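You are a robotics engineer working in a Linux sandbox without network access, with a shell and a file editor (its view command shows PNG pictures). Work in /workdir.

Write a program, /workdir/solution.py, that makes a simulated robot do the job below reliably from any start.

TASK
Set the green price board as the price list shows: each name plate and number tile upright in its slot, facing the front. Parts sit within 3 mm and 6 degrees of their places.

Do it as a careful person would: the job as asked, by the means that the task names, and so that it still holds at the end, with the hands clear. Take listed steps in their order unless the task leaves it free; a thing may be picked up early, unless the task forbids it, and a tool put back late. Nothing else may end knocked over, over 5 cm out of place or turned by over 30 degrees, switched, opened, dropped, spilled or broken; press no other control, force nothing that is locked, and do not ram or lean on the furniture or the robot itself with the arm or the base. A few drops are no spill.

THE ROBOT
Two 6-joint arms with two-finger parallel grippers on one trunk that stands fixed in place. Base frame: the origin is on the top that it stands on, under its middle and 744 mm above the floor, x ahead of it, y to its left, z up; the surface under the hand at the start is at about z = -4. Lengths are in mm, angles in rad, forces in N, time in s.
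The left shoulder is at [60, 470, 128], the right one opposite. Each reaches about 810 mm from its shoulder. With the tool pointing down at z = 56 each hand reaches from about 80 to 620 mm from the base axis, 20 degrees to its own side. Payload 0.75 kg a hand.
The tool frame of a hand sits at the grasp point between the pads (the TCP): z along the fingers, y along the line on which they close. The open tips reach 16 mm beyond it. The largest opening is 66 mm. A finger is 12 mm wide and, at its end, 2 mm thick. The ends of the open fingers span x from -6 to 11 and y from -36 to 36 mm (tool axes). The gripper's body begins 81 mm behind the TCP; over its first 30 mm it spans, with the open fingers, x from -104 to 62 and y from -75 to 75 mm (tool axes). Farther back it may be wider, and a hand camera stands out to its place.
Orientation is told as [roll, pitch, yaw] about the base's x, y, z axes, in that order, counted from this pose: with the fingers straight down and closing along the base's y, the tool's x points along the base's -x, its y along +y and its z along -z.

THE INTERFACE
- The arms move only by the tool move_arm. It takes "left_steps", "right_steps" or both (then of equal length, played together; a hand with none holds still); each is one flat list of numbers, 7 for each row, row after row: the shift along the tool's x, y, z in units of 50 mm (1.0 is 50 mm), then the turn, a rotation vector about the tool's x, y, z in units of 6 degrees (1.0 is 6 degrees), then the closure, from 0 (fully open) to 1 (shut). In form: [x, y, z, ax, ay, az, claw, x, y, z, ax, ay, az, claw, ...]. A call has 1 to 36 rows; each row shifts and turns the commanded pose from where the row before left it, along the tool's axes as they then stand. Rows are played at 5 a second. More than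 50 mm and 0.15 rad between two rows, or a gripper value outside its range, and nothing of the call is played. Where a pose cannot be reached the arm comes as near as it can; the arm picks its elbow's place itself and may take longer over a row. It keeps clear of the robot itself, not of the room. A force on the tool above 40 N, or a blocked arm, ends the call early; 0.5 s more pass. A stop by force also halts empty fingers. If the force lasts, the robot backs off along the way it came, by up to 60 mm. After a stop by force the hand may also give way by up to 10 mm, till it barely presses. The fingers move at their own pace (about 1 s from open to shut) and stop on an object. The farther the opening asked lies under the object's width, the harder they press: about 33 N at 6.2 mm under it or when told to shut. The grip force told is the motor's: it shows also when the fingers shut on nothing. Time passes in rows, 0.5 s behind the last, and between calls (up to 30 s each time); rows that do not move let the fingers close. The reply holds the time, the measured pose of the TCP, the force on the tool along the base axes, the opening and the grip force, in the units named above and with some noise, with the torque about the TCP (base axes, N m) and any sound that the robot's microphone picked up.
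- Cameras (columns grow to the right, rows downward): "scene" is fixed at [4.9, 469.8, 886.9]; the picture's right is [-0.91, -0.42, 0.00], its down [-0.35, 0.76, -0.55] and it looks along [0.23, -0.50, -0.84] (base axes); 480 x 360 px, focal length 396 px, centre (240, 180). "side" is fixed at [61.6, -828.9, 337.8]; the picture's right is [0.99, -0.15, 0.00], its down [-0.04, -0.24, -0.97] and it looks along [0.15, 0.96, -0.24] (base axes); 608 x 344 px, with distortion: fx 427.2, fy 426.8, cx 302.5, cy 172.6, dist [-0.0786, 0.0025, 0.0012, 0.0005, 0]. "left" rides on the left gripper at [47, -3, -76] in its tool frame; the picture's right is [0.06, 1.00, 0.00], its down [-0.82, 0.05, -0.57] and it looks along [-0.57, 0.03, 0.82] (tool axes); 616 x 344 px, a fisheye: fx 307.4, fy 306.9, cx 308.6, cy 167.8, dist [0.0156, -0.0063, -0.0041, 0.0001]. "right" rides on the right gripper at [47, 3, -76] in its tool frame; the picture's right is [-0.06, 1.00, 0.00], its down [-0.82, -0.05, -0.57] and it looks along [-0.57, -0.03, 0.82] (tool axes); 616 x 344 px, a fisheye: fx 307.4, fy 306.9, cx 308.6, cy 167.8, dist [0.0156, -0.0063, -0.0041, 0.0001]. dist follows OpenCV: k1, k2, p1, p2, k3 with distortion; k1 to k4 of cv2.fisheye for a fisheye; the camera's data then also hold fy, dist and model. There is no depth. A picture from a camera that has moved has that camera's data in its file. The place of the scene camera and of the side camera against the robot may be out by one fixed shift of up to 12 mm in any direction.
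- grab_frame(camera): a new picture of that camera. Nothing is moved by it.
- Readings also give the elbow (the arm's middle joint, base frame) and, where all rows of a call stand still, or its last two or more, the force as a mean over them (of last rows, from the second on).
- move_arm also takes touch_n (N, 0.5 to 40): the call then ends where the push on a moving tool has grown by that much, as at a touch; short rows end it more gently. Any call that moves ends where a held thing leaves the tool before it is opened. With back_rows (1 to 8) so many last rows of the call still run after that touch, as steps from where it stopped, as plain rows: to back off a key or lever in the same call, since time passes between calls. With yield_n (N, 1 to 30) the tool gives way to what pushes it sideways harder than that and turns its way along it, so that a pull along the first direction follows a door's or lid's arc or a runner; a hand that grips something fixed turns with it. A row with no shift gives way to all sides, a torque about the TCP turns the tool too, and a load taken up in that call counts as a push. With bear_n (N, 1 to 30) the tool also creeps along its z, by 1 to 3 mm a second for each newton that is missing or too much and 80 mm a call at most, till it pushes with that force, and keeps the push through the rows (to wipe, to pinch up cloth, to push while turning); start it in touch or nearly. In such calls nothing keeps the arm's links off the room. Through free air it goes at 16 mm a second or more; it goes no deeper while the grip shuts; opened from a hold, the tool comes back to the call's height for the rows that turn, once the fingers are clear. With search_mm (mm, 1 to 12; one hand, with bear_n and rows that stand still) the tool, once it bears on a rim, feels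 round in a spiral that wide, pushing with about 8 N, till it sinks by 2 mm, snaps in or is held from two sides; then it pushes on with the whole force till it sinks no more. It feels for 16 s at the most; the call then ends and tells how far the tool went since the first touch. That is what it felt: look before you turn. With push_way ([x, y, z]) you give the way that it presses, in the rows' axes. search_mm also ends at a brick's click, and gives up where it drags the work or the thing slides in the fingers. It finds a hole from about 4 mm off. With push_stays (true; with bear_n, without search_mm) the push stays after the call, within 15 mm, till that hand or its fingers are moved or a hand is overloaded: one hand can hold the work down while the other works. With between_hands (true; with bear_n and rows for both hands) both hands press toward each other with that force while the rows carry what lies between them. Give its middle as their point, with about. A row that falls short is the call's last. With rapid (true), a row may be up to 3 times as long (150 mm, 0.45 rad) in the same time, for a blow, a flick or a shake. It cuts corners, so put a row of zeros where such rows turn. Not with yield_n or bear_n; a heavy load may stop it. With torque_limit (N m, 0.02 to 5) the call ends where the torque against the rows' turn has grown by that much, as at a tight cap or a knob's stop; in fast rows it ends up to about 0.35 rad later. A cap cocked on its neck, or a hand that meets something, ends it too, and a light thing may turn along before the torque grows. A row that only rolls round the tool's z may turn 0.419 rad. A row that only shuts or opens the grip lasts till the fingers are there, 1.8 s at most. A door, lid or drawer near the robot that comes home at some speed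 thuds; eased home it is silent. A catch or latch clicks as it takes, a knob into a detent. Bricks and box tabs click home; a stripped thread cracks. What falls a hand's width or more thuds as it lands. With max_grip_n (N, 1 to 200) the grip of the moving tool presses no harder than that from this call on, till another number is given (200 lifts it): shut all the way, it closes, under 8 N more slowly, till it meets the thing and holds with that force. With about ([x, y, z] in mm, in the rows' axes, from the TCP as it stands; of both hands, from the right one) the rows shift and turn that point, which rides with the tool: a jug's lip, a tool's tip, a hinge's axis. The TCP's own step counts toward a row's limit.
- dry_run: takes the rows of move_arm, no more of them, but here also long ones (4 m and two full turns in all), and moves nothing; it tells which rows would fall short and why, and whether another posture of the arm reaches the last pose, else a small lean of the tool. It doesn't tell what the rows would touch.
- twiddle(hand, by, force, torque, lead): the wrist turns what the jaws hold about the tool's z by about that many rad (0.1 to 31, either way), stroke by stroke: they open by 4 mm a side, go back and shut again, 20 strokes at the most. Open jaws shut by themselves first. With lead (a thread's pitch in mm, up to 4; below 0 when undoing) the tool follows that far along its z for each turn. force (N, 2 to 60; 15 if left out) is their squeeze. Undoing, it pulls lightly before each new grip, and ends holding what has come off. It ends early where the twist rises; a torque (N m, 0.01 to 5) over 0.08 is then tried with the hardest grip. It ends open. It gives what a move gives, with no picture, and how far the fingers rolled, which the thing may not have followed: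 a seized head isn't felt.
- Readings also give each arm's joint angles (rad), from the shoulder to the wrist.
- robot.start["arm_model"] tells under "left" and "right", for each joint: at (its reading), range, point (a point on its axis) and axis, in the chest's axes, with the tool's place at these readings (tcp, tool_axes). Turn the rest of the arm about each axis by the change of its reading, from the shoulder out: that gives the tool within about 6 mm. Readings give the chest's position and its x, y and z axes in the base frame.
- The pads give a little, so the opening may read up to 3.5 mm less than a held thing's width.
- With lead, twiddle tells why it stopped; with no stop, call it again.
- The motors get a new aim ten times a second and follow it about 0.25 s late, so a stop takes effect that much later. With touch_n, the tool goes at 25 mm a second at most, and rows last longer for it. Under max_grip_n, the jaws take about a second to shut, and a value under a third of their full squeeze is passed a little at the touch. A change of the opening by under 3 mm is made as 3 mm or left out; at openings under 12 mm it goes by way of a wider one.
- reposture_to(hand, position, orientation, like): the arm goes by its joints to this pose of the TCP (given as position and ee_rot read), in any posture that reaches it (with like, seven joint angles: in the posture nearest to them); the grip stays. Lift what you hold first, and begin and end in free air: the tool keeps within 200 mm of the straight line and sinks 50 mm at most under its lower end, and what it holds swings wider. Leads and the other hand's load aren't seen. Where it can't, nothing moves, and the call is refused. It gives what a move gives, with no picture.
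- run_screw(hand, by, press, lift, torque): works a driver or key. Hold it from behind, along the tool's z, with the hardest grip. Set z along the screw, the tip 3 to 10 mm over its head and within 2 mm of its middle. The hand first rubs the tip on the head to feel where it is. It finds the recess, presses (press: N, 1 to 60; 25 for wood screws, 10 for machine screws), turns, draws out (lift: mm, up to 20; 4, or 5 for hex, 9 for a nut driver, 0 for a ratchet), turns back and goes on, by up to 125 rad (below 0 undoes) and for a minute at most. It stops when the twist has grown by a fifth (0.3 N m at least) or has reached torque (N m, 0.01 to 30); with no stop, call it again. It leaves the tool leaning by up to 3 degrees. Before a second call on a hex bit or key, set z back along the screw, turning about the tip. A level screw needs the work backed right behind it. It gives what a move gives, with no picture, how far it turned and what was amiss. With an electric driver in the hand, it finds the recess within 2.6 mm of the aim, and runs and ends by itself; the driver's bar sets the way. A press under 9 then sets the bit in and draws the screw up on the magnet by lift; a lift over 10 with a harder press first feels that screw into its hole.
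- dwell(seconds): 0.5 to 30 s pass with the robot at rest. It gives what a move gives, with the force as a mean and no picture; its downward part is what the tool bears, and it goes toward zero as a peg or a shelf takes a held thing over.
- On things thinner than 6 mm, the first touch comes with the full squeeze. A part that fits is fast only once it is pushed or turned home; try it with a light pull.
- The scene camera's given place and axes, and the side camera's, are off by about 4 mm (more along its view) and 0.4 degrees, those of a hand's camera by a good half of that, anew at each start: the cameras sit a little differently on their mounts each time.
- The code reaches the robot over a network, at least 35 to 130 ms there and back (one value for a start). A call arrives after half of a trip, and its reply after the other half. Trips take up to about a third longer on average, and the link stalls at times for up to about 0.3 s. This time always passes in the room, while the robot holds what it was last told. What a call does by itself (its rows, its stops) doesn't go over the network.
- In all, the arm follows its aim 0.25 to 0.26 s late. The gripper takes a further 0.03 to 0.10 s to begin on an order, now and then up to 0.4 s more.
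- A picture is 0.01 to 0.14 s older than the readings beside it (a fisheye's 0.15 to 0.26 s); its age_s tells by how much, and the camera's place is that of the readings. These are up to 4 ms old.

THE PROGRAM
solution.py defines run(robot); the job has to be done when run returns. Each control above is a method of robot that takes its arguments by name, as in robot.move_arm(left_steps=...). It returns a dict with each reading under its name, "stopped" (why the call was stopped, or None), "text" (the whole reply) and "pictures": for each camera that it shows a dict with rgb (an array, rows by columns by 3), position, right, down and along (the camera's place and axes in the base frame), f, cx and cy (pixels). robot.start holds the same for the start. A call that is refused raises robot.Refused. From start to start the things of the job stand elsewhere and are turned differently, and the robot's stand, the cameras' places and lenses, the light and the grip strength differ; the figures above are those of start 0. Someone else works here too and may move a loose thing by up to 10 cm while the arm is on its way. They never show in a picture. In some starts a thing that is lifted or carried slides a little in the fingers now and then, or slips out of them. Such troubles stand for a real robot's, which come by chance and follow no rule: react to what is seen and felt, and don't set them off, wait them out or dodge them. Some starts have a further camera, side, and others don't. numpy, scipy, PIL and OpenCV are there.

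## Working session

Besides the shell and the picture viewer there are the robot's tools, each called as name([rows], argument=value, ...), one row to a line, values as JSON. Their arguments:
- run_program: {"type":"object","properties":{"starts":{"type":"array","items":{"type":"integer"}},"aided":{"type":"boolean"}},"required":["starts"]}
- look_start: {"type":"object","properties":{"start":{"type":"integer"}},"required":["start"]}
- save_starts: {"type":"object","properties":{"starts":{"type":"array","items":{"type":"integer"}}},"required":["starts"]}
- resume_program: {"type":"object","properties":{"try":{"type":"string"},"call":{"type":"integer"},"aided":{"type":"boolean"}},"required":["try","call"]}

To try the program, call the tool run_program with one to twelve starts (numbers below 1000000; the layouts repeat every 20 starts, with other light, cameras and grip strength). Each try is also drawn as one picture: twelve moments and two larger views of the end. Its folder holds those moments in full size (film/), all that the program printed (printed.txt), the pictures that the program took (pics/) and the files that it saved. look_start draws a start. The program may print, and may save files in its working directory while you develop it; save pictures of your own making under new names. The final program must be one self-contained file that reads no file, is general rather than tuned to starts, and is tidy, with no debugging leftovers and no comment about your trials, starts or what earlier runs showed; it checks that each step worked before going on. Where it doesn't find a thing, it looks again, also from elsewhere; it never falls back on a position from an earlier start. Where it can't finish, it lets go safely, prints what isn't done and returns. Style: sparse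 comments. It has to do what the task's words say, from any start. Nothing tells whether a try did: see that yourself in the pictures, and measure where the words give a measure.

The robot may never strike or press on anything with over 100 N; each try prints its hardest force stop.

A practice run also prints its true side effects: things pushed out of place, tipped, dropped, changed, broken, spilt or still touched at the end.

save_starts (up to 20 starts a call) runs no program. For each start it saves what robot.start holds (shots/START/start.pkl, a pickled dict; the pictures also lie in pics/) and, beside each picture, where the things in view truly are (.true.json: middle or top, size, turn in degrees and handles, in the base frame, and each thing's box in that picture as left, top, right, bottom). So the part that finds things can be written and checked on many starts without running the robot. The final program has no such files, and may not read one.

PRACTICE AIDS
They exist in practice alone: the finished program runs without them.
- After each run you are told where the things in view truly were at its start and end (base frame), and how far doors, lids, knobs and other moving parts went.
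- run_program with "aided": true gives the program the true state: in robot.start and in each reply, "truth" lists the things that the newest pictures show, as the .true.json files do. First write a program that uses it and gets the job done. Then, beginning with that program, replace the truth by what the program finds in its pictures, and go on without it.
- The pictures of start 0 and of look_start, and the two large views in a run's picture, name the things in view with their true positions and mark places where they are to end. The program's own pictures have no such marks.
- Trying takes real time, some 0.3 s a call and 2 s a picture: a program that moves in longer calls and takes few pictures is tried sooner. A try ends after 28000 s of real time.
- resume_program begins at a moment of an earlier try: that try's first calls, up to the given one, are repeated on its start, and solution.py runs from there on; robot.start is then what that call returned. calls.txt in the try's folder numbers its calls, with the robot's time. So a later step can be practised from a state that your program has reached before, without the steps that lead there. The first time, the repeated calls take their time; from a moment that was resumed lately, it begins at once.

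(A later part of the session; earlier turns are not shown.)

run_program(starts=[306,307,308,309,310,311,312,313])

```text
start 306: the program ran to its end; ended at 564 s after 345 calls; force stops 0; side effects: none; picture: runs/037_start306/film.png
truly, at the start (base frame, mm): price board middle [401.0, 8.0, 56.0], turned -88.0 degrees; kiwi name plate middle [327.0, 356.0, 59.0], turned -49.0 degrees; number zero tile middle [304.0, -276.0, 29.0], turned -71.0 degrees; number seven tile middle [406.0, -289.0, 49.0], turned -71.0 degrees; number five tile middle [378.0, -348.0, 39.0], turned -71.0 degrees; avocado name plate middle [222.0, 267.0, 29.0], turned -49.0 degrees; number one tile middle [335.0, -363.0, 29.0], turned -71.0 degrees; number four tile middle [363.0, -305.0, 39.0], turned -71.0 degrees; number eight tile middle [421.0, -333.0, 49.0], turned -71.0 degrees; lime name plate middle [257.0, 297.0, 39.0], turned -49.0 degrees; number zero tile middle [319.0, -320.0, 29.0], turned -71.0 degrees; number five tile middle [393.0, -391.0, 39.0], turned -71.0 degrees; number nine tile middle [437.0, -376.0, 49.0], turned -71.0 degrees; number six tile middle [391.0, -246.0, 49.0], turned -71.0 degrees; number three tile middle [348.0, -261.0, 39.0], turned -71.0 degrees; tile holder middle [370.0, -326.0, 15.0], turned -71.0 degrees
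truly, at the end (base frame, mm): price board middle [401.0, 8.0, 56.0], turned -88.0 degrees; kiwi name plate middle [348.0, 93.0, 34.0], turned -88.0 degrees; number zero tile middle [352.0, -23.0, 34.0], turned -88.0 degrees; number seven tile middle [354.0, -79.0, 34.0], turned -88.0 degrees; number five tile middle [355.0, -121.0, 34.0], turned -88.0 degrees; avocado name plate middle [399.0, 94.0, 66.0], turned -88.0 degrees; number one tile middle [402.0, -21.0, 66.0], turned -88.0 degrees; number four tile middle [404.0, -77.0, 66.0], turned -88.0 degrees; number eight tile middle [405.0, -119.0, 66.0], turned -88.0 degrees; lime name plate middle [449.0, 96.0, 98.0], turned -88.0 degrees; number zero tile middle [452.0, -20.0, 98.0], turned -88.0 degrees; number five tile middle [454.0, -76.0, 98.0], turned -88.0 degrees; number nine tile middle [455.0, -118.0, 98.0], turned -88.0 degrees; number two tile middle [349.0, -407.0, 29.0], turned -70.0 degrees; lemon name plate middle [292.0, 327.0, 49.0], turned -49.0 degrees; plate holder middle [274.0, 312.0, 20.0], turned -49.0 degrees
The price board is set.

start 307: the program ran to its end; ended at 617 s after 349 calls; force stops 0; side effects: none; picture: runs/037_start307/film.png
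truly, at the start (base frame, mm): price board middle [290.0, 75.0, 54.0], turned -86.0 degrees; kiwi name plate middle [355.0, 354.0, 57.0], turned -115.0 degrees; number zero tile middle [236.0, -158.0, 27.0], turned -89.0 degrees; number seven tile middle [329.0, -202.0, 47.0], turned -89.0 degrees; number five tile middle [284.0, -249.0, 37.0], turned -89.0 degrees; avocado name plate middle [230.0, 414.0, 27.0], turned -115.0 degrees; number one tile middle [238.0, -250.0, 27.0], turned -89.0 degrees; number four tile middle [283.0, -203.0, 37.0], turned -89.0 degrees; number eight tile middle [330.0, -248.0, 47.0], turned -89.0 degrees; lime name plate middle [272.0, 394.0, 37.0], turned -115.0 degrees; number zero tile middle [237.0, -204.0, 27.0], turned -89.0 degrees; number five tile middle [285.0, -295.0, 37.0], turned -89.0 degrees; number nine tile middle [331.0, -294.0, 47.0], turned -89.0 degrees; number six tile middle [328.0, -156.0, 47.0], turned -89.0 degrees; number three tile middle [282.0, -157.0, 37.0], turned -89.0 degrees; tile holder middle [284.0, -226.0, 13.0], turned -89.0 degrees
truly, at the end (base frame, mm): price board middle [290.0, 75.0, 54.0], turned -86.0 degrees; kiwi name plate middle [233.0, 157.0, 32.0], turned -85.0 degrees; number zero tile middle [342.0, 49.0, 96.0], turned -85.0 degrees; number seven tile middle [247.0, -15.0, 32.0], turned -85.0 degrees; number five tile middle [347.0, -8.0, 96.0], turned -86.0 degrees; avocado name plate middle [283.0, 160.0, 64.0], turned -86.0 degrees; number one tile middle [293.0, 44.0, 64.0], turned -86.0 degrees; number four tile middle [297.0, -11.0, 64.0], turned -85.0 degrees; number eight tile middle [300.0, -53.0, 64.0], turned -86.0 degrees; lime name plate middle [333.0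, 165.0, 96.0], turned -86.0 degrees; number zero tile middle [242.0, 41.0, 32.0], turned -85.0 degrees; number five tile middle [251.0, -57.0, 32.0], turned -86.0 degrees; number nine tile middle [350.0, -49.0, 96.0], turned -86.0 degrees; lemon name plate middle [313.0, 374.0, 47.0], turned -115.0 degrees; plate holder middle [292.0, 384.0, 18.0], turned -115.0 degrees; number two tile middle [239.0, -296.0, 27.0], turned -89.0 degrees
The price board is set.

start 308: the program ran to its end; ended at 628 s after 364 calls; force stops 0; side effects: none; picture: runs/037_start308/film.png
truly, at the start (base frame, mm): price board middle [307.0, -20.0, 52.0], turned -90.0 degrees; kiwi name plate middle [278.0, 243.0, 55.0], turned -93.0 degrees; number zero tile middle [295.0, -275.0, 25.0], turned -115.0 degrees; number seven tile middle [359.0, -355.0, 45.0], turned -115.0 degrees; number five tile middle [298.0, -377.0, 35.0], turned -115.0 degrees; avocado name plate middle [140.0, 250.0, 25.0], turned -93.0 degrees; number one tile middle [256.0, -358.0, 25.0], turned -115.0 degrees; number four tile middle [317.0, -336.0, 35.0], turned -115.0 degrees; number eight tile middle [339.0, -397.0, 45.0], turned -115.0 degrees; lime name plate middle [186.0, 248.0, 35.0], turned -93.0 degrees; number zero tile middle [275.0, -316.0, 25.0], turned -115.0 degrees; number five tile middle [278.0, -419.0, 35.0], turned -115.0 degrees; number nine tile middle [320.0, -439.0, 45.0], turned -115.0 degrees; number six tile middle [378.0, -313.0, 45.0], turned -115.0 degrees; number two tile middle [237.0, -400.0, 25.0], turned -115.0 degrees; tile holder middle [307.0, -357.0, 11.0], turned -115.0 degrees
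truly, at the end (base frame, mm): price board middle [307.0, -20.0, 52.0], turned -90.0 degrees; kiwi name plate middle [258.0, 66.0, 30.0], turned -90.0 degrees; number zero tile middle [257.0, -50.0, 30.0], turned -89.0 degrees; number seven tile middle [257.0, -106.0, 30.0], turned -90.0 degrees; number five tile middle [357.0, -107.0, 94.0], turned -89.0 degrees; avocado name plate middle [308.0, 66.0, 62.0], turned -90.0 degrees; number one tile middle [307.0, -50.0, 62.0], turned -90.0 degrees; number four tile middle [307.0, -106.0, 62.0], turned -90.0 degrees; number eight tile middle [307.0, -149.0, 62.0], turned -90.0 degrees; lime name plate middle [357.0, 66.0, 94.0], turned -90.0 degrees; number zero tile middle [357.0, -51.0, 94.0], turned -90.0 degrees; number five tile middle [257.0, -148.0, 30.0], turned -90.0 degrees; number nine tile middle [357.0, -148.0, 94.0], turned -90.0 degrees; number two tile middle [236.0, -400.0, 25.0], turned -115.0 degrees; tile holder middle [307.0, -357.0, 11.0], turned -115.0 degrees; number six tile middle [378.0, -314.0, 45.0], turned -115.0 degrees
The price board is set.

start 309: the program ran to its end; ended at 520 s after 327 calls; force stops 0; side effects: none; picture: runs/037_start309/film.png
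truly, at the start (base frame, mm): price board middle [246.0, 67.0, 55.0], turned -78.0 degrees; kiwi name plate middle [378.0, 427.0, 58.0], turned -74.0 degrees; number zero tile middle [259.0, -163.0, 28.0], turned -84.0 degrees; number seven tile middle [355.0, -199.0, 48.0], turned -84.0 degrees; number five tile middle [314.0, -250.0, 38.0], turned -84.0 degrees; avocado name plate middle [246.0, 388.0, 28.0], turned -74.0 degrees; number one tile middle [268.0, -254.0, 28.0], turned -84.0 degrees; number four tile middle [309.0, -204.0, 38.0], turned -84.0 degrees; number eight tile middle [359.0, -245.0, 48.0], turned -84.0 degrees; lime name plate middle [290.0, 401.0, 38.0], turned -74.0 degrees; number zero tile middle [263.0, -209.0, 28.0], turned -84.0 degrees; number five tile middle [318.0, -296.0, 38.0], turned -84.0 degrees; number nine tile middle [364.0, -291.0, 48.0], turned -84.0 degrees; number six tile middle [350.0, -154.0, 48.0], turned -84.0 degrees; number three tile middle [304.0, -158.0, 38.0], turned -84.0 degrees; tile holder middle [311.0, -227.0, 14.0], turned -84.0 degrees
truly, at the end (base frame, mm): price board middle [246.0, 67.0, 55.0], turned -78.0 degrees; kiwi name plate middle [179.0, 140.0, 33.0], turned -78.0 degrees; number zero tile middle [203.0, 27.0, 33.0], turned -78.0 degrees; number seven tile middle [214.0, -28.0, 33.0], turned -78.0 degrees; number five tile middle [223.0, -68.0, 33.0], turned -78.0 degrees; avocado name plate middle [227.0, 152.0, 65.0], turned -78.0 degrees; number one tile middle [252.0, 38.0, 65.0], turned -78.0 degrees; number four tile middle [263.0, -18.0, 65.0], turned -78.0 degrees; number eight tile middle [273.0, -58.0, 65.0], turned -78.0 degrees; lime name plate middle [276.0, 162.0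, 97.0], turned -78.0 degrees; number zero tile middle [301.0, 48.0, 97.0], turned -78.0 degrees; number five tile middle [313.0, -7.0, 97.0], turned -78.0 degrees; number nine tile middle [321.0, -47.0, 97.0], turned -78.0 degrees; lemon name plate middle [334.0, 414.0, 48.0], turned -74.0 degrees; plate holder middle [312.0, 407.0, 19.0], turned -74.0 degrees; number two tile middle [272.0, -300.0, 28.0], turned -84.0 degrees
The price board is set.

start 310: the program ran to its end; ended at 563 s after 337 calls; force stops 0; side effects: none; picture: runs/037_start310/film.png
truly, at the start (base frame, mm): price board middle [311.0, 38.0, 56.0], turned -92.0 degrees; kiwi name plate middle [400.0, 376.0, 59.0], turned -65.0 degrees; number zero tile middle [318.0, -239.0, 29.0], turned -88.0 degrees; number seven tile middle [412.0, -282.0, 49.0], turned -88.0 degrees; number five tile middle [368.0, -330.0, 39.0], turned -88.0 degrees; avocado name plate middle [275.0, 316.0, 29.0], turned -65.0 degrees; number one tile middle [322.0, -331.0, 29.0], turned -88.0 degrees; number four tile middle [366.0, -284.0, 39.0], turned -88.0 degrees; number eight tile middle [414.0, -328.0, 49.0], turned -88.0 degrees; lime name plate middle [316.0, 336.0, 39.0], turned -65.0 degrees; number zero tile middle [320.0, -285.0, 29.0], turned -88.0 degrees; number five tile middle [369.0, -376.0, 39.0], turned -88.0 degrees; number nine tile middle [415.0, -374.0, 49.0], turned -88.0 degrees; number three tile middle [364.0, -238.0, 39.0], turned -88.0 degrees; number six tile middle [410.0, -236.0, 49.0], turned -88.0 degrees; number two tile middle [323.0, -377.0, 29.0], turned -88.0 degrees
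truly, at the end (base frame, mm): price board middle [311.0, 38.0, 56.0], turned -92.0 degrees; kiwi name plate middle [264.0, 126.0, 34.0], turned -91.0 degrees; number zero tile middle [260.0, 10.0, 34.0], turned -92.0 degrees; number seven tile middle [258.0, -46.0, 34.0], turned -92.0 degrees; number five tile middle [257.0, -88.0, 34.0], turned -91.0 degrees; avocado name plate middle [313.0, 125.0, 66.0], turned -92.0 degrees; number one tile middle [310.0, 9.0, 66.0], turned -92.0 degrees; number four tile middle [308.0, -48.0, 66.0], turned -92.0 degrees; number eight tile middle [307.0, -90.0, 66.0], turned -92.0 degrees; lime name plate middle [363.0, 123.0, 98.0], turned -92.0 degrees; number zero tile middle [360.0, 7.0, 98.0], turned -92.0 degrees; number five tile middle [359.0, -49.0, 98.0], turned -92.0 degrees; number nine tile middle [357.0, -92.0, 98.0], turned -92.0 degrees; lemon name plate middle [358.0, 356.0, 49.0], turned -65.0 degrees; number two tile middle [323.0, -377.0, 29.0], turned -88.0 degrees; plate holder middle [337.0, 346.0, 20.0], turned -65.0 degrees
The price board is set.

start 311: the program ran to its end; ended at 761 s after 432 calls; force stops 0; side effects: none; picture: runs/037_start311/film.png
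truly, at the start (base frame, mm): price board middle [345.0, 79.0, 56.0], turned -53.0 degrees; kiwi name plate middle [367.0, 374.0, 59.0], turned -97.0 degrees; number zero tile middle [262.0, -196.0, 29.0], turned -71.0 degrees; number seven tile middle [364.0, -209.0, 49.0], turned -71.0 degrees; number five tile middle [336.0, -268.0, 39.0], turned -71.0 degrees; avocado name plate middle [230.0, 391.0, 29.0], turned -97.0 degrees; number one tile middle [292.0, -283.0, 29.0], turned -71.0 degrees; number four tile middle [321.0, -225.0, 39.0], turned -71.0 degrees; number eight tile middle [379.0, -253.0, 49.0], turned -71.0 degrees; lime name plate middle [276.0, 385.0, 39.0], turned -97.0 degrees; number zero tile middle [277.0, -240.0, 29.0], turned -71.0 degrees; number five tile middle [351.0, -311.0, 39.0], turned -71.0 degrees; number nine tile middle [394.0, -296.0, 49.0], turned -71.0 degrees; number six tile middle [349.0, -166.0, 49.0], turned -71.0 degrees; number three tile middle [305.0, -181.0, 39.0], turned -71.0 degrees; tile holder middle [328.0, -246.0, 15.0], turned -71.0 degrees
truly, at the end (base frame, mm): price board middle [345.0, 79.0, 56.0], turned -53.0 degrees; kiwi name plate middle [253.0, 117.0, 34.0], turned -53.0 degrees; number zero tile middle [403.0, 85.0, 98.0], turned -53.0 degrees; number seven tile middle [358.0, -20.0, 34.0], turned -53.0 degrees; number five tile middle [383.0, -54.0, 34.0], turned -53.0 degrees; avocado name plate middle [293.0, 148.0, 66.0], turned -53.0 degrees; number one tile middle [363.0, 55.0, 66.0], turned -52.0 degrees; number four tile middle [398.0, 10.0, 66.0], turned -53.0 degrees; number eight tile middle [423.0, -23.0, 66.0], turned -53.0 degrees; lime name plate middle [332.0, 178.0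, 98.0], turned -53.0 degrees; number zero tile middle [324.0, 24.0, 34.0], turned -53.0 degrees; number five tile middle [437.0, 41.0, 98.0], turned -53.0 degrees; number nine tile middle [462.0, 8.0, 98.0], turned -53.0 degrees; lemon name plate middle [322.0, 380.0, 49.0], turned -97.0 degrees; plate holder middle [299.0, 383.0, 20.0], turned -97.0 degrees; number two tile middle [307.0, -327.0, 29.0], turned -71.0 degrees
The price board is set.

start 312: the program ran to its end; ended at 575 s after 336 calls; force stops 0; side effects: none; picture: runs/037_start312/film.png
truly, at the start (base frame, mm): price board middle [366.0, 72.0, 52.0], turned -79.0 degrees; kiwi name plate middle [320.0, 359.0, 55.0], turned -106.0 degrees; number zero tile middle [331.0, -205.0, 25.0], turned -79.0 degrees; number seven tile middle [430.0, -231.0, 45.0], turned -79.0 degrees; number five tile middle [394.0, -286.0, 35.0], turned -79.0 degrees; avocado name plate middle [187.0, 398.0, 25.0], turned -106.0 degrees; number one tile middle [349.0, -295.0, 25.0], turned -79.0 degrees; number four tile middle [385.0, -241.0, 35.0], turned -79.0 degrees; number eight tile middle [439.0, -277.0, 45.0], turned -79.0 degrees; lime name plate middle [232.0, 385.0, 35.0], turned -106.0 degrees; number zero tile middle [340.0, -250.0, 25.0], turned -79.0 degrees; number five tile middle [404.0, -331.0, 35.0], turned -79.0 degrees; number nine tile middle [449.0, -322.0, 45.0], turned -79.0 degrees; number three tile middle [376.0, -196.0, 35.0], turned -79.0 degrees; number six tile middle [421.0, -186.0, 45.0], turned -79.0 degrees; tile holder middle [390.0, -263.0, 11.0], turned -79.0 degrees
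truly, at the end (base frame, mm): price board middle [366.0, 72.0, 52.0], turned -79.0 degrees; kiwi name plate middle [301.0, 147.0, 30.0], turned -79.0 degrees; number zero tile middle [421.0, 52.0, 94.0], turned -79.0 degrees; number seven tile middle [333.0, -21.0, 30.0], turned -80.0 degrees; number five tile middle [341.0, -62.0, 30.0], turned -79.0 degrees; avocado name plate middle [351.0, 157.0, 62.0], turned -79.0 degrees; number one tile middle [372.0, 43.0, 62.0], turned -79.0 degrees; number four tile middle [382.0, -12.0, 62.0], turned -79.0 degrees; number eight tile middle [390.0, -54.0, 62.0], turned -79.0 degrees; lime name plate middle [399.0, 167.0, 94.0], turned -79.0 degrees; number zero tile middle [323.0, 34.0, 30.0], turned -80.0 degrees; number five tile middle [432.0, -2.0, 94.0], turned -79.0 degrees; number nine tile middle [439.0, -44.0, 94.0], turned -79.0 degrees; lemon name plate middle [275.0, 372.0, 45.0], turned -106.0 degrees; plate holder middle [253.0, 379.0, 16.0], turned -106.0 degrees; number two tile middle [358.0, -340.0, 25.0], turned -79.0 degrees
The price board is set.

start 313: the program ran to its end; ended at 556 s after 336 calls; force stops 0; side effects: none; picture: runs/037_start313/film.png
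truly, at the start (base frame, mm): price board middle [324.0, 28.0, 54.0], turned -89.0 degrees; kiwi name plate middle [327.0, 380.0, 57.0], turned -59.0 degrees; number zero tile middle [116.0, -162.0, 27.0], turned -84.0 degrees; number seven tile middle [213.0, -198.0, 47.0], turned -84.0 degrees; number five tile middle [172.0, -249.0, 37.0], turned -84.0 degrees; avocado name plate middle [208.0, 310.0, 27.0], turned -59.0 degrees; number one tile middle [126.0, -253.0, 27.0], turned -84.0 degrees; number four tile middle [167.0, -203.0, 37.0], turned -84.0 degrees; number eight tile middle [217.0, -244.0, 47.0], turned -84.0 degrees; lime name plate middle [248.0, 333.0, 37.0], turned -59.0 degrees; number zero tile middle [121.0, -208.0, 27.0], turned -84.0 degrees; number five tile middle [176.0, -294.0, 37.0], turned -84.0 degrees; number nine tile middle [222.0, -290.0, 47.0], turned -84.0 degrees; number six tile middle [208.0, -152.0, 47.0], turned -84.0 degrees; number three tile middle [162.0, -157.0, 37.0], turned -84.0 degrees; tile holder middle [169.0, -226.0, 13.0], turned -84.0 degrees
truly, at the end (base frame, mm): price board middle [324.0, 28.0, 54.0], turned -89.0 degrees; kiwi name plate middle [272.0, 114.0, 32.0], turned -89.0 degrees; number zero tile middle [374.0, -1.0, 96.0], turned -89.0 degrees; number seven tile middle [275.0, -58.0, 32.0], turned -89.0 degrees; number five tile middle [374.0, -58.0, 96.0], turned -89.0 degrees; avocado name plate middle [322.0, 114.0, 64.0], turned -89.0 degrees; number one tile middle [324.0, -3.0, 64.0], turned -89.0 degrees; number four tile middle [325.0, -58.0, 64.0], turned -89.0 degrees; number eight tile middle [325.0, -100.0, 64.0], turned -89.0 degrees; lime name plate middle [372.0,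 115.0, 96.0], turned -89.0 degrees; number zero tile middle [274.0, -3.0, 32.0], turned -89.0 degrees; number five tile middle [275.0, -100.0, 32.0], turned -89.0 degrees; number nine tile middle [375.0, -99.0, 96.0], turned -89.0 degrees; lemon name plate middle [287.0, 357.0, 47.0], turned -60.0 degrees; plate holder middle [267.0, 345.0, 18.0], turned -60.0 degrees; number two tile middle [131.0, -300.0, 27.0], turned -84.0 degrees
The price board is set.
```

View /workdir/runs/037_start311/film.png

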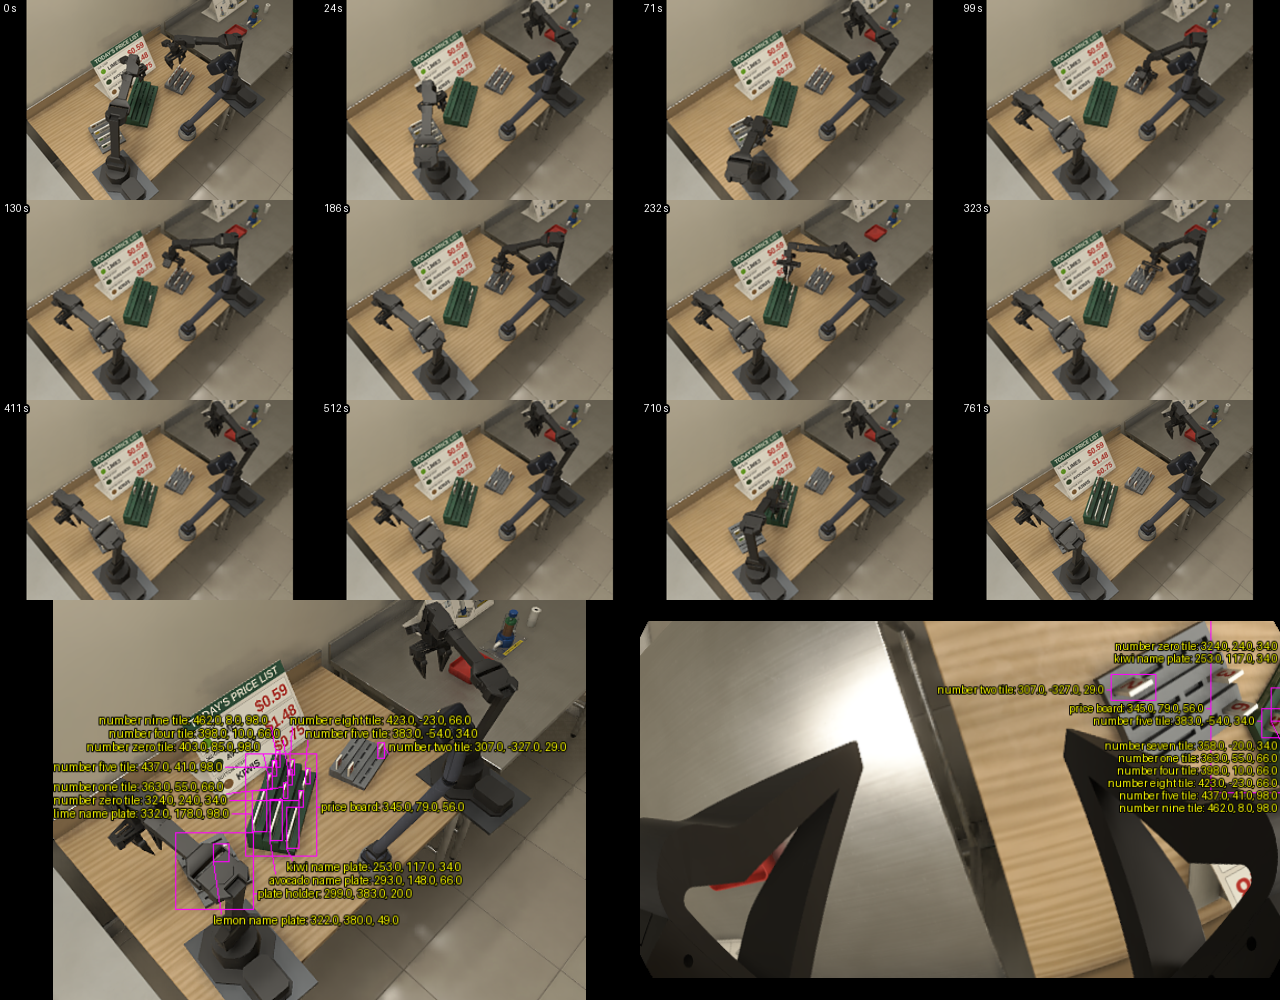

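run_program(starts=[314,315,316,317,318,319,320,321,322,323])

```text
start 314: the program ran to its end; ended at 557 s after 348 calls; force stops 0; side effects: none; picture: runs/038_start314/film.png
truly, at the start (base frame, mm): price board middle [303.0, 13.0, 59.0], turned -100.0 degrees; kiwi name plate middle [386.0, 333.0, 62.0], turned -91.0 degrees; number zero tile middle [343.0, -278.0, 32.0], turned -86.0 degrees; number seven tile middle [438.0, -317.0, 52.0], turned -86.0 degrees; number five tile middle [396.0, -366.0, 42.0], turned -86.0 degrees; avocado name plate middle [248.0, 335.0, 32.0], turned -91.0 degrees; number one tile middle [350.0, -370.0, 32.0], turned -86.0 degrees; number four tile middle [392.0, -320.0, 42.0], turned -86.0 degrees; number eight tile middle [442.0, -362.0, 52.0], turned -86.0 degrees; lime name plate middle [294.0, 334.0, 42.0], turned -91.0 degrees; number zero tile middle [346.0, -324.0, 32.0], turned -86.0 degrees; number five tile middle [399.0, -412.0, 42.0], turned -86.0 degrees; number nine tile middle [445.0, -408.0, 52.0], turned -86.0 degrees; number two tile middle [353.0, -415.0, 32.0], turned -86.0 degrees; number three tile middle [389.0, -274.0, 42.0], turned -86.0 degrees; number six tile middle [435.0, -271.0, 52.0], turned -86.0 degrees
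truly, at the end (base frame, mm): price board middle [303.0, 13.0, 59.0], turned -100.0 degrees; kiwi name plate middle [270.0, 107.0, 37.0], turned -100.0 degrees; number zero tile middle [347.0, -25.0, 101.0], turned -101.0 degrees; number seven tile middle [239.0, -62.0, 37.0], turned -100.0 degrees; number five tile middle [337.0, -80.0, 101.0], turned -100.0 degrees; avocado name plate middle [319.0, 98.0, 69.0], turned -100.0 degrees; number one tile middle [298.0, -17.0, 69.0], turned -100.0 degrees; number four tile middle [288.0, -72.0, 69.0], turned -100.0 degrees; number eight tile middle [280.0, -113.0, 69.0], turned -100.0 degrees; lime name plate middle [368.0, 89.0, 101.0], turned -100.0 degrees; number zero tile middle [248.0, -7.0, 37.0], turned -100.0 degrees; number five tile middle [231.0, -103.0, 37.0], turned -100.0 degrees; number nine tile middle [329.0, -122.0, 101.0], turned -101.0 degrees; number two tile middle [352.0, -416.0, 32.0], turned -85.0 degrees; lemon name plate middle [340.0, 334.0, 52.0], turned -91.0 degrees; plate holder middle [317.0, 334.0, 23.0], turned -91.0 degrees
The price board is set.

start 315: the program ran to its end; ended at 1045 s after 540 calls; force stops 0; side effects: none; picture: runs/038_start315/film.png
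truly, at the start (base frame, mm): price board middle [304.0, 66.0, 56.0], turned 93.0 degrees; kiwi name plate middle [362.0, 368.0, 59.0], turned -88.0 degrees; number zero tile middle [223.0, -179.0, 29.0], turned -94.0 degrees; number seven tile middle [312.0, -231.0, 49.0], turned -94.0 degrees; number five tile middle [263.0, -274.0, 39.0], turned -94.0 degrees; avocado name plate middle [224.0, 363.0, 29.0], turned -88.0 degrees; number one tile middle [217.0, -271.0, 29.0], turned -94.0 degrees; number four tile middle [266.0, -228.0, 39.0], turned -94.0 degrees; number eight tile middle [309.0, -277.0, 49.0], turned -94.0 degrees; lime name plate middle [270.0, 365.0, 39.0], turned -88.0 degrees; number zero tile middle [220.0, -225.0, 29.0], turned -94.0 degrees; number five tile middle [260.0, -319.0, 39.0], turned -94.0 degrees; number nine tile middle [306.0, -322.0, 49.0], turned -94.0 degrees; number six tile middle [315.0, -185.0, 49.0], turned -94.0 degrees; number three tile middle [269.0, -182.0, 39.0], turned -94.0 degrees; price list middle [498.0, 42.0, 129.0], turned -89.0 degrees
truly, at the end (base frame, mm): price board middle [304.0, 66.0, 56.0], turned 93.0 degrees; kiwi name plate middle [358.0, -17.0, 34.0], turned 93.0 degrees; number zero tile middle [352.0, 98.0, 34.0], turned 93.0 degrees; number seven tile middle [349.0, 154.0, 34.0], turned 93.0 degrees; number five tile middle [347.0, 196.0, 34.0], turned 94.0 degrees; avocado name plate middle [308.0, -20.0, 66.0], turned 93.0 degrees; number one tile middle [302.0, 96.0, 66.0], turned 93.0 degrees; number four tile middle [299.0, 152.0, 66.0], turned 93.0 degrees; number eight tile middle [297.0, 194.0, 66.0], turned 93.0 degrees; lime name plate middle [258.0, -22.0, 98.0],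 turned 93.0 degrees; number zero tile middle [252.0, 93.0, 98.0], turned 93.0 degrees; number five tile middle [249.0, 149.0, 98.0], turned 93.0 degrees; number nine tile middle [247.0, 191.0, 98.0], turned 93.0 degrees; lemon name plate middle [316.0, 366.0, 49.0], turned -88.0 degrees; plate holder middle [293.0, 366.0, 20.0], turned -88.0 degrees; number two tile middle [213.0, -317.0, 29.0], turned -94.0 degrees
The price board is set.

start 316: the program ran to its end; ended at 579 s after 348 calls; force stops 0; side effects: none; picture: runs/038_start316/film.png
truly, at the start (base frame, mm): price board middle [313.0, 82.0, 53.0], turned -94.0 degrees; kiwi name plate middle [376.0, 371.0, 56.0], turned -82.0 degrees; number zero tile middle [289.0, -148.0, 26.0], turned -117.0 degrees; number seven tile middle [350.0, -230.0, 46.0], turned -117.0 degrees; number five tile middle [289.0, -250.0, 36.0], turned -117.0 degrees; avocado name plate middle [240.0, 351.0, 26.0], turned -82.0 degrees; number one tile middle [248.0, -230.0, 26.0], turned -117.0 degrees; number four tile middle [309.0, -209.0, 36.0], turned -117.0 degrees; number eight tile middle [330.0, -271.0, 46.0], turned -117.0 degrees; lime name plate middle [285.0, 358.0, 36.0], turned -82.0 degrees; number zero tile middle [268.0, -189.0, 26.0], turned -117.0 degrees; number five tile middle [268.0, -292.0, 36.0], turned -117.0 degrees; number nine tile middle [309.0, -312.0, 46.0], turned -117.0 degrees; number three tile middle [330.0, -168.0, 36.0], turned -117.0 degrees; number six tile middle [371.0, -189.0, 46.0], turned -117.0 degrees; tile holder middle [299.0, -230.0, 12.0], turned -117.0 degrees
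truly, at the end (base frame, mm): price board middle [313.0, 82.0, 53.0], turned -94.0 degrees; kiwi name plate middle [269.0, 171.0, 31.0], turned -94.0 degrees; number zero tile middle [361.0, 49.0, 95.0], turned -94.0 degrees; number seven tile middle [258.0, 0.0, 31.0], turned -94.0 degrees; number five tile middle [357.0, -7.0, 95.0], turned -94.0 degrees; avocado name plate middle [319.0, 167.0, 63.0], turned -94.0 degrees; number one tile middle [311.0, 52.0, 63.0], turned -94.0 degrees; number four tile middle [307.0, -4.0, 63.0], turned -94.0 degrees; number eight tile middle [305.0, -46.0, 63.0], turned -94.0 degrees; lime name plate middle [369.0, 164.0, 95.0], turned -94.0 degrees; number zero tile middle [261.0, 55.0, 31.0], turned -94.0 degrees; number five tile middle [255.0, -43.0, 31.0], turned -94.0 degrees; number nine tile middle [354.0, -50.0, 95.0], turned -94.0 degrees; lemon name plate middle [331.0, 364.0, 46.0], turned -82.0 degrees; plate holder middle [308.0, 361.0, 17.0], turned -82.0 degrees; number two tile middle [227.0, -271.0, 26.0], turned -117.0 degrees
The price board is set.

start 317: the program ran to its end; ended at 571 s after 340 calls; force stops 0; side effects: none; picture: runs/038_start317/film.png
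truly, at the start (base frame, mm): price board middle [291.0, 41.0, 51.0], turned -82.0 degrees; kiwi name plate middle [345.0, 357.0, 54.0], turned -86.0 degrees; number zero tile middle [205.0, -209.0, 24.0], turned -90.0 degrees; number seven tile middle [297.0, -256.0, 44.0], turned -90.0 degrees; number five tile middle [251.0, -301.0, 34.0], turned -90.0 degrees; avocado name plate middle [207.0, 347.0, 24.0], turned -86.0 degrees; number one tile middle [205.0, -301.0, 24.0], turned -90.0 degrees; number four tile middle [251.0, -255.0, 34.0], turned -90.0 degrees; number eight tile middle [297.0, -302.0, 44.0], turned -90.0 degrees; lime name plate middle [253.0, 350.0, 34.0], turned -86.0 degrees; number zero tile middle [205.0, -255.0, 24.0], turned -90.0 degrees; number five tile middle [251.0, -347.0, 34.0], turned -90.0 degrees; number nine tile middle [297.0, -348.0, 44.0], turned -90.0 degrees; number six tile middle [297.0, -210.0, 44.0], turned -90.0 degrees; number three tile middle [251.0, -209.0, 34.0], turned -90.0 degrees; price list middle [530.0, 101.0, 124.0], turned -86.0 degrees
truly, at the end (base frame, mm): price board middle [291.0, 41.0, 51.0], turned -82.0 degrees; kiwi name plate middle [229.0, 119.0, 29.0], turned -82.0 degrees; number zero tile middle [345.0, 19.0, 93.0], turned -81.0 degrees; number seven tile middle [254.0, -51.0, 29.0], turned -82.0 degrees; number five tile middle [353.0, -38.0, 93.0], turned -82.0 degrees; avocado name plate middle [279.0, 126.0, 61.0], turned -82.0 degrees; number one tile middle [295.0, 11.0, 61.0], turned -82.0 degrees; number four tile middle [303.0, -45.0, 61.0], turned -82.0 degrees; number eight tile middle [310.0, -85.0, 61.0], turned -82.0 degrees; lime name plate middle [328.0, 134.0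, 93.0], turned -82.0 degrees; number zero tile middle [246.0, 4.0, 29.0], turned -82.0 degrees; number five tile middle [260.0, -93.0, 29.0], turned -81.0 degrees; number nine tile middle [359.0, -79.0, 93.0], turned -82.0 degrees; lemon name plate middle [299.0, 353.0, 44.0], turned -86.0 degrees; plate holder middle [276.0, 352.0, 15.0], turned -86.0 degrees; number two tile middle [204.0, -348.0, 24.0], turned -90.0 degrees
The price board is set.

start 318: the program ran to its end; ended at 584 s after 346 calls; force stops 0; side effects: none; picture: runs/038_start318/film.png
truly, at the start (base frame, mm): price board middle [370.0, 57.0, 56.0], turned -85.0 degrees; kiwi name plate middle [453.0, 340.0, 59.0], turned -114.0 degrees; number zero tile middle [217.0, -228.0, 29.0], turned -88.0 degrees; number seven tile middle [310.0, -271.0, 49.0], turned -88.0 degrees; number five tile middle [266.0, -318.0, 39.0], turned -88.0 degrees; avocado name plate middle [327.0, 396.0, 29.0], turned -114.0 degrees; number one tile middle [220.0, -320.0, 29.0], turned -88.0 degrees; number four tile middle [264.0, -272.0, 39.0], turned -88.0 degrees; number eight tile middle [312.0, -317.0, 49.0], turned -88.0 degrees; lime name plate middle [369.0, 377.0, 39.0], turned -114.0 degrees; number zero tile middle [218.0, -274.0, 29.0], turned -88.0 degrees; number five tile middle [267.0, -364.0, 39.0], turned -88.0 degrees; number nine tile middle [313.0, -362.0, 49.0], turned -88.0 degrees; number six tile middle [309.0, -225.0, 49.0], turned -88.0 degrees; number three tile middle [263.0, -226.0, 39.0], turned -88.0 degrees; tile holder middle [265.0, -295.0, 15.0], turned -88.0 degrees
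truly, at the end (base frame, mm): price board middle [370.0, 57.0, 56.0], turned -85.0 degrees; kiwi name plate middle [313.0, 138.0, 34.0], turned -85.0 degrees; number zero tile middle [323.0, 22.0, 34.0], turned -85.0 degrees; number seven tile middle [328.0, -34.0, 34.0], turned -85.0 degrees; number five tile middle [427.0, -25.0, 98.0], turned -85.0 degrees; avocado name plate middle [363.0, 143.0, 66.0], turned -85.0 degrees; number one tile middle [372.0, 27.0, 66.0], turned -85.0 degrees; number four tile middle [377.0, -29.0, 66.0], turned -85.0 degrees; number eight tile middle [381.0, -71.0, 66.0], turned -85.0 degrees; lime name plate middle [412.0, 147.0, 98.0], turned -85.0 degrees; number zero tile middle [423.0, 32.0, 98.0], turned -85.0 degrees; number five tile middle [331.0, -75.0, 34.0], turned -85.0 degrees; number nine tile middle [431.0, -67.0, 98.0], turned -85.0 degrees; lemon name plate middle [411.0, 358.0, 49.0], turned -114.0 degrees; number two tile middle [221.0, -366.0, 29.0], turned -88.0 degrees; plate holder middle [390.0, 368.0, 20.0], turned -114.0 degrees
The price board is set.

start 319: the program ran to its end; ended at 547 s after 336 calls; force stops 0; side effects: none; picture: runs/038_start319/film.png
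truly, at the start (base frame, mm): price board middle [348.0, 34.0, 58.0], turned -107.0 degrees; kiwi name plate middle [462.0, 383.0, 61.0], turned -69.0 degrees; number zero tile middle [271.0, -210.0, 31.0], turned -104.0 degrees; number seven tile middle [349.0, -277.0, 51.0], turned -104.0 degrees; number five tile middle [294.0, -311.0, 41.0], turned -104.0 degrees; avocado name plate middle [333.0, 334.0, 31.0], turned -69.0 degrees; number one tile middle [249.0, -300.0, 31.0], turned -104.0 degrees; number four tile middle [305.0, -266.0, 41.0], turned -104.0 degrees; number eight tile middle [338.0, -322.0, 51.0], turned -104.0 degrees; lime name plate middle [376.0, 350.0, 41.0], turned -69.0 degrees; number zero tile middle [260.0, -255.0, 31.0], turned -104.0 degrees; number five tile middle [283.0, -355.0, 41.0], turned -104.0 degrees; number nine tile middle [328.0, -366.0, 51.0], turned -104.0 degrees; number six tile middle [360.0, -232.0, 51.0], turned -104.0 degrees; number three tile middle [316.0, -221.0, 41.0], turned -104.0 degrees; tile holder middle [299.0, -288.0, 17.0], turned -104.0 degrees
truly, at the end (base frame, mm): price board middle [348.0, 34.0, 58.0], turned -107.0 degrees; kiwi name plate middle [325.0, 131.0, 36.0], turned -107.0 degrees; number zero tile middle [292.0, 20.0, 36.0], turned -107.0 degrees; number seven tile middle [276.0, -34.0, 36.0], turned -107.0 degrees; number five tile middle [264.0, -74.0, 36.0], turned -107.0 degrees; avocado name plate middle [373.0, 117.0, 68.0], turned -107.0 degrees; number one tile middle [340.0, 5.0, 68.0], turned -107.0 degrees; number four tile middle [323.0, -49.0, 68.0], turned -107.0 degrees; number eight tile middle [311.0, -88.0, 68.0], turned -107.0 degrees; lime name plate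 middle [421.0, 102.0, 100.0], turned -107.0 degrees; number zero tile middle [388.0, -9.0, 100.0], turned -107.0 degrees; number five tile middle [371.0, -63.0, 100.0], turned -107.0 degrees; number nine tile middle [359.0, -103.0, 100.0], turned -107.0 degrees; lemon name plate middle [419.0, 366.0, 51.0], turned -69.0 degrees; number two tile middle [238.0, -344.0, 31.0], turned -104.0 degrees; plate holder middle [398.0, 358.0, 22.0], turned -69.0 degrees
The price board is set.

start 320: the program ran to its end; ended at 550 s after 330 calls; force stops 0; side effects: none; picture: runs/038_start320/film.png
truly, at the start (base frame, mm): price board middle [312.0, 19.0, 53.0], turned -99.0 degrees; kiwi name plate middle [369.0, 284.0, 56.0], turned -96.0 degrees; number zero tile middle [247.0, -206.0, 26.0], turned -106.0 degrees; number seven tile middle [323.0, -275.0, 46.0], turned -106.0 degrees; number five tile middle [266.0, -307.0, 36.0], turned -106.0 degrees; avocado name plate middle [232.0, 298.0, 26.0], turned -96.0 degrees; number one tile middle [222.0, -294.0, 26.0], turned -106.0 degrees; number four tile middle [279.0, -262.0, 36.0], turned -106.0 degrees; number eight tile middle [311.0, -319.0, 46.0], turned -106.0 degrees; lime name plate middle [278.0, 293.0, 36.0], turned -96.0 degrees; number zero tile middle [234.0, -250.0, 26.0], turned -106.0 degrees; number five tile middle [254.0, -351.0, 36.0], turned -106.0 degrees; number nine tile middle [298.0, -363.0, 46.0], turned -106.0 degrees; number six tile middle [335.0, -230.0, 46.0], turned -106.0 degrees; number three tile middle [291.0, -218.0, 36.0], turned -106.0 degrees; tile holder middle [272.0, -285.0, 12.0], turned -106.0 degrees
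truly, at the end (base frame, mm): price board middle [312.0, 19.0, 53.0], turned -99.0 degrees; kiwi name plate middle [276.0, 112.0, 31.0], turned -99.0 degrees; number zero tile middle [357.0, -18.0, 95.0], turned -99.0 degrees; number seven tile middle [250.0, -58.0, 31.0], turned -99.0 degrees; number five tile middle [243.0, -99.0, 31.0], turned -99.0 degrees; avocado name plate middle [325.0, 104.0, 63.0], turned -99.0 degrees; number one tile middle [308.0, -10.0, 63.0], turned -99.0 degrees; number four tile middle [299.0, -66.0, 63.0], turned -99.0 degrees; number eight tile middle [292.0, -108.0, 63.0], turned -99.0 degrees; lime name plate middle [375.0, 97.0, 95.0], turned -99.0 degrees; number zero tile middle [258.0, -3.0, 31.0], turned -99.0 degrees; number five tile middle [348.0, -73.0, 95.0], turned -99.0 degrees; number nine tile middle [342.0, -115.0, 95.0], turned -99.0 degrees; number two tile middle [210.0, -339.0, 26.0], turned -106.0 degrees; lemon name plate middle [323.0, 288.0, 46.0], turned -96.0 degrees; plate holder middle [300.0, 291.0, 17.0], turned -96.0 degrees
The price board is set.

start 321: the program ran to its end; ended at 580 s after 341 calls; force stops 0; side effects: none; picture: runs/038_start321/film.png
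truly, at the start (base frame, mm): price board middle [268.0, 47.0, 59.0], turned -109.0 degrees; kiwi name plate middle [379.0, 380.0, 62.0], turned -78.0 degrees; number zero tile middle [93.0, -187.0, 32.0], turned -84.0 degrees; number seven tile middle [190.0, -222.0, 52.0], turned -84.0 degrees; number five tile middle [149.0, -273.0, 42.0], turned -84.0 degrees; avocado name plate middle [244.0, 351.0, 32.0], turned -78.0 degrees; number one tile middle [103.0, -278.0, 32.0], turned -84.0 degrees; number four tile middle [144.0, -228.0, 42.0], turned -84.0 degrees; number eight tile middle [195.0, -268.0, 52.0], turned -84.0 degrees; lime name plate middle [289.0, 360.0, 42.0], turned -78.0 degrees; number zero tile middle [98.0, -233.0, 32.0], turned -84.0 degrees; number five tile middle [154.0, -319.0, 42.0], turned -84.0 degrees; number nine tile middle [200.0, -314.0, 52.0], turned -84.0 degrees; number six tile middle [184.0, -177.0, 52.0], turned -84.0 degrees; price list middle [512.0, -39.0, 132.0], turned -95.0 degrees; number three tile middle [139.0, -182.0, 42.0], turned -84.0 degrees
truly, at the end (base frame, mm): price board middle [268.0, 47.0, 59.0], turned -109.0 degrees; kiwi name plate middle [249.0, 144.0, 37.0], turned -109.0 degrees; number zero tile middle [306.0, 2.0, 101.0], turned -108.0 degrees; number seven tile middle [194.0, -19.0, 37.0], turned -109.0 degrees; number five tile middle [288.0, -50.0, 101.0], turned -109.0 degrees; avocado name plate middle [296.0, 128.0, 69.0], turned -109.0 degrees; number one tile middle [259.0, 18.0, 69.0], turned -109.0 degrees; number four tile middle [241.0, -34.0, 69.0], turned -109.0 degrees; number eight tile middle [228.0, -74.0, 69.0], turned -109.0 degrees; lime name plate middle [343.0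, 113.0, 101.0], turned -109.0 degrees; number zero tile middle [212.0, 35.0, 37.0], turned -109.0 degrees; number five tile middle [180.0, -59.0, 37.0], turned -109.0 degrees; number nine tile middle [275.0, -91.0, 101.0], turned -109.0 degrees; lemon name plate middle [334.0, 370.0, 52.0], turned -78.0 degrees; plate holder middle [312.0, 365.0, 23.0], turned -78.0 degrees; number two tile middle [108.0, -324.0, 32.0], turned -84.0 degrees
The price board is set.

start 322: the program ran to its end; ended at 627 s after 367 calls; force stops 0; side effects: none; picture: runs/038_start322/film.png
truly, at the start (base frame, mm): price board middle [306.0, 15.0, 55.0], turned -105.0 degrees; kiwi name plate middle [492.0, 333.0, 58.0], turned -94.0 degrees; number zero tile middle [327.0, -208.0, 28.0], turned -102.0 degrees; number seven tile middle [408.0, -273.0, 48.0], turned -102.0 degrees; number five tile middle [353.0, -308.0, 38.0], turned -102.0 degrees; avocado name plate middle [354.0, 342.0, 28.0], turned -94.0 degrees; number one tile middle [308.0, -298.0, 28.0], turned -102.0 degrees; number four tile middle [363.0, -263.0, 38.0], turned -102.0 degrees; number eight tile middle [398.0, -318.0, 48.0], turned -102.0 degrees; lime name plate middle [400.0, 339.0, 38.0], turned -94.0 degrees; number zero tile middle [318.0, -253.0, 28.0], turned -102.0 degrees; number five tile middle [343.0, -353.0, 38.0], turned -102.0 degrees; number nine tile middle [388.0, -363.0, 48.0], turned -102.0 degrees; number three tile middle [372.0, -218.0, 38.0], turned -102.0 degrees; number six tile middle [417.0, -228.0, 48.0], turned -102.0 degrees; number two tile middle [298.0, -343.0, 28.0], turned -102.0 degrees
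truly, at the end (base frame, mm): price board middle [306.0, 15.0, 55.0], turned -105.0 degrees; kiwi name plate middle [281.0, 111.0, 33.0], turned -105.0 degrees; number zero tile middle [346.0, -27.0, 97.0], turned -105.0 degrees; number seven tile middle [235.0, -55.0, 33.0], turned -105.0 degrees; number five tile middle [223.0, -96.0, 33.0], turned -105.0 degrees; avocado name plate middle [329.0, 98.0, 65.0], turned -105.0 degrees; number one tile middle [298.0, -14.0, 65.0], turned -105.0 degrees; number four tile middle [283.0, -68.0, 65.0], turned -105.0 degrees; number eight tile middle [272.0, -108.0, 65.0], turned -105.0 degrees; lime name plate middle [377.0, 85.0, 97.0], turned -105.0 degrees; number zero tile middle [250.0, -1.0, 33.0], turned -105.0 degrees; number five tile middle [331.0, -82.0, 97.0], turned -105.0 degrees; number nine tile middle [320.0, -122.0, 97.0], turned -106.0 degrees; number two tile middle [298.0, -343.0, 28.0], turned -102.0 degrees; lemon name plate middle [446.0, 336.0, 48.0], turned -94.0 degrees; plate holder middle [423.0, 338.0, 19.0], turned -94.0 degrees
The price board is set.

start 323: the program ran to its end; ended at 593 s after 327 calls; force stops 0; side effects: none; picture: runs/038_start323/film.png
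truly, at the start (base frame, mm): price board middle [261.0, 46.0, 57.0], turned -87.0 degrees; kiwi name plate middle [303.0, 318.0, 60.0], turned -113.0 degrees; number zero tile middle [327.0, -186.0, 30.0], turned -101.0 degrees; number seven tile middle [408.0, -249.0, 50.0], turned -101.0 degrees; number five tile middle [354.0, -285.0, 40.0], turned -101.0 degrees; avocado name plate middle [176.0, 372.0, 30.0], turned -113.0 degrees; number one tile middle [309.0, -276.0, 30.0], turned -101.0 degrees; number four tile middle [363.0, -240.0, 40.0], turned -101.0 degrees; number eight tile middle [399.0, -294.0, 50.0], turned -101.0 degrees; lime name plate middle [218.0, 354.0, 40.0], turned -113.0 degrees; number zero tile middle [318.0, -231.0, 30.0], turned -101.0 degrees; number five tile middle [345.0, -330.0, 40.0], turned -101.0 degrees; number nine tile middle [390.0, -339.0, 50.0], turned -101.0 degrees; number two tile middle [300.0, -321.0, 30.0], turned -101.0 degrees; number six tile middle [417.0, -203.0, 50.0], turned -101.0 degrees; tile holder middle [358.0, -262.0, 16.0], turned -101.0 degrees
truly, at the end (base frame, mm): price board middle [261.0, 46.0, 57.0], turned -87.0 degrees; kiwi name plate middle [205.0, 129.0, 35.0], turned -87.0 degrees; number zero tile middle [213.0, 13.0, 35.0], turned -87.0 degrees; number seven tile middle [216.0, -43.0, 35.0], turned -87.0 degrees; number five tile middle [316.0, -37.0, 99.0], turned -87.0 degrees; avocado name plate middle [255.0, 132.0, 67.0], turned -87.0 degrees; number one tile middle [262.0, 15.0, 67.0], turned -87.0 degrees; number four tile middle [266.0, -40.0, 67.0], turned -87.0 degrees; number eight tile middle [269.0, -82.0, 67.0], turned -87.0 degrees; lime name plate middle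 [305.0, 134.0, 99.0], turned -87.0 degrees; number zero tile middle [312.0, 19.0, 99.0], turned -87.0 degrees; number five tile middle [219.0, -86.0, 35.0], turned -87.0 degrees; number nine tile middle [319.0, -80.0, 99.0], turned -87.0 degrees; lemon name plate middle [260.0, 336.0, 50.0], turned -113.0 degrees; number two tile middle [300.0, -321.0, 30.0], turned -101.0 degrees; plate holder middle [239.0, 345.0, 21.0], turned -113.0 degrees
The price board is set.
```

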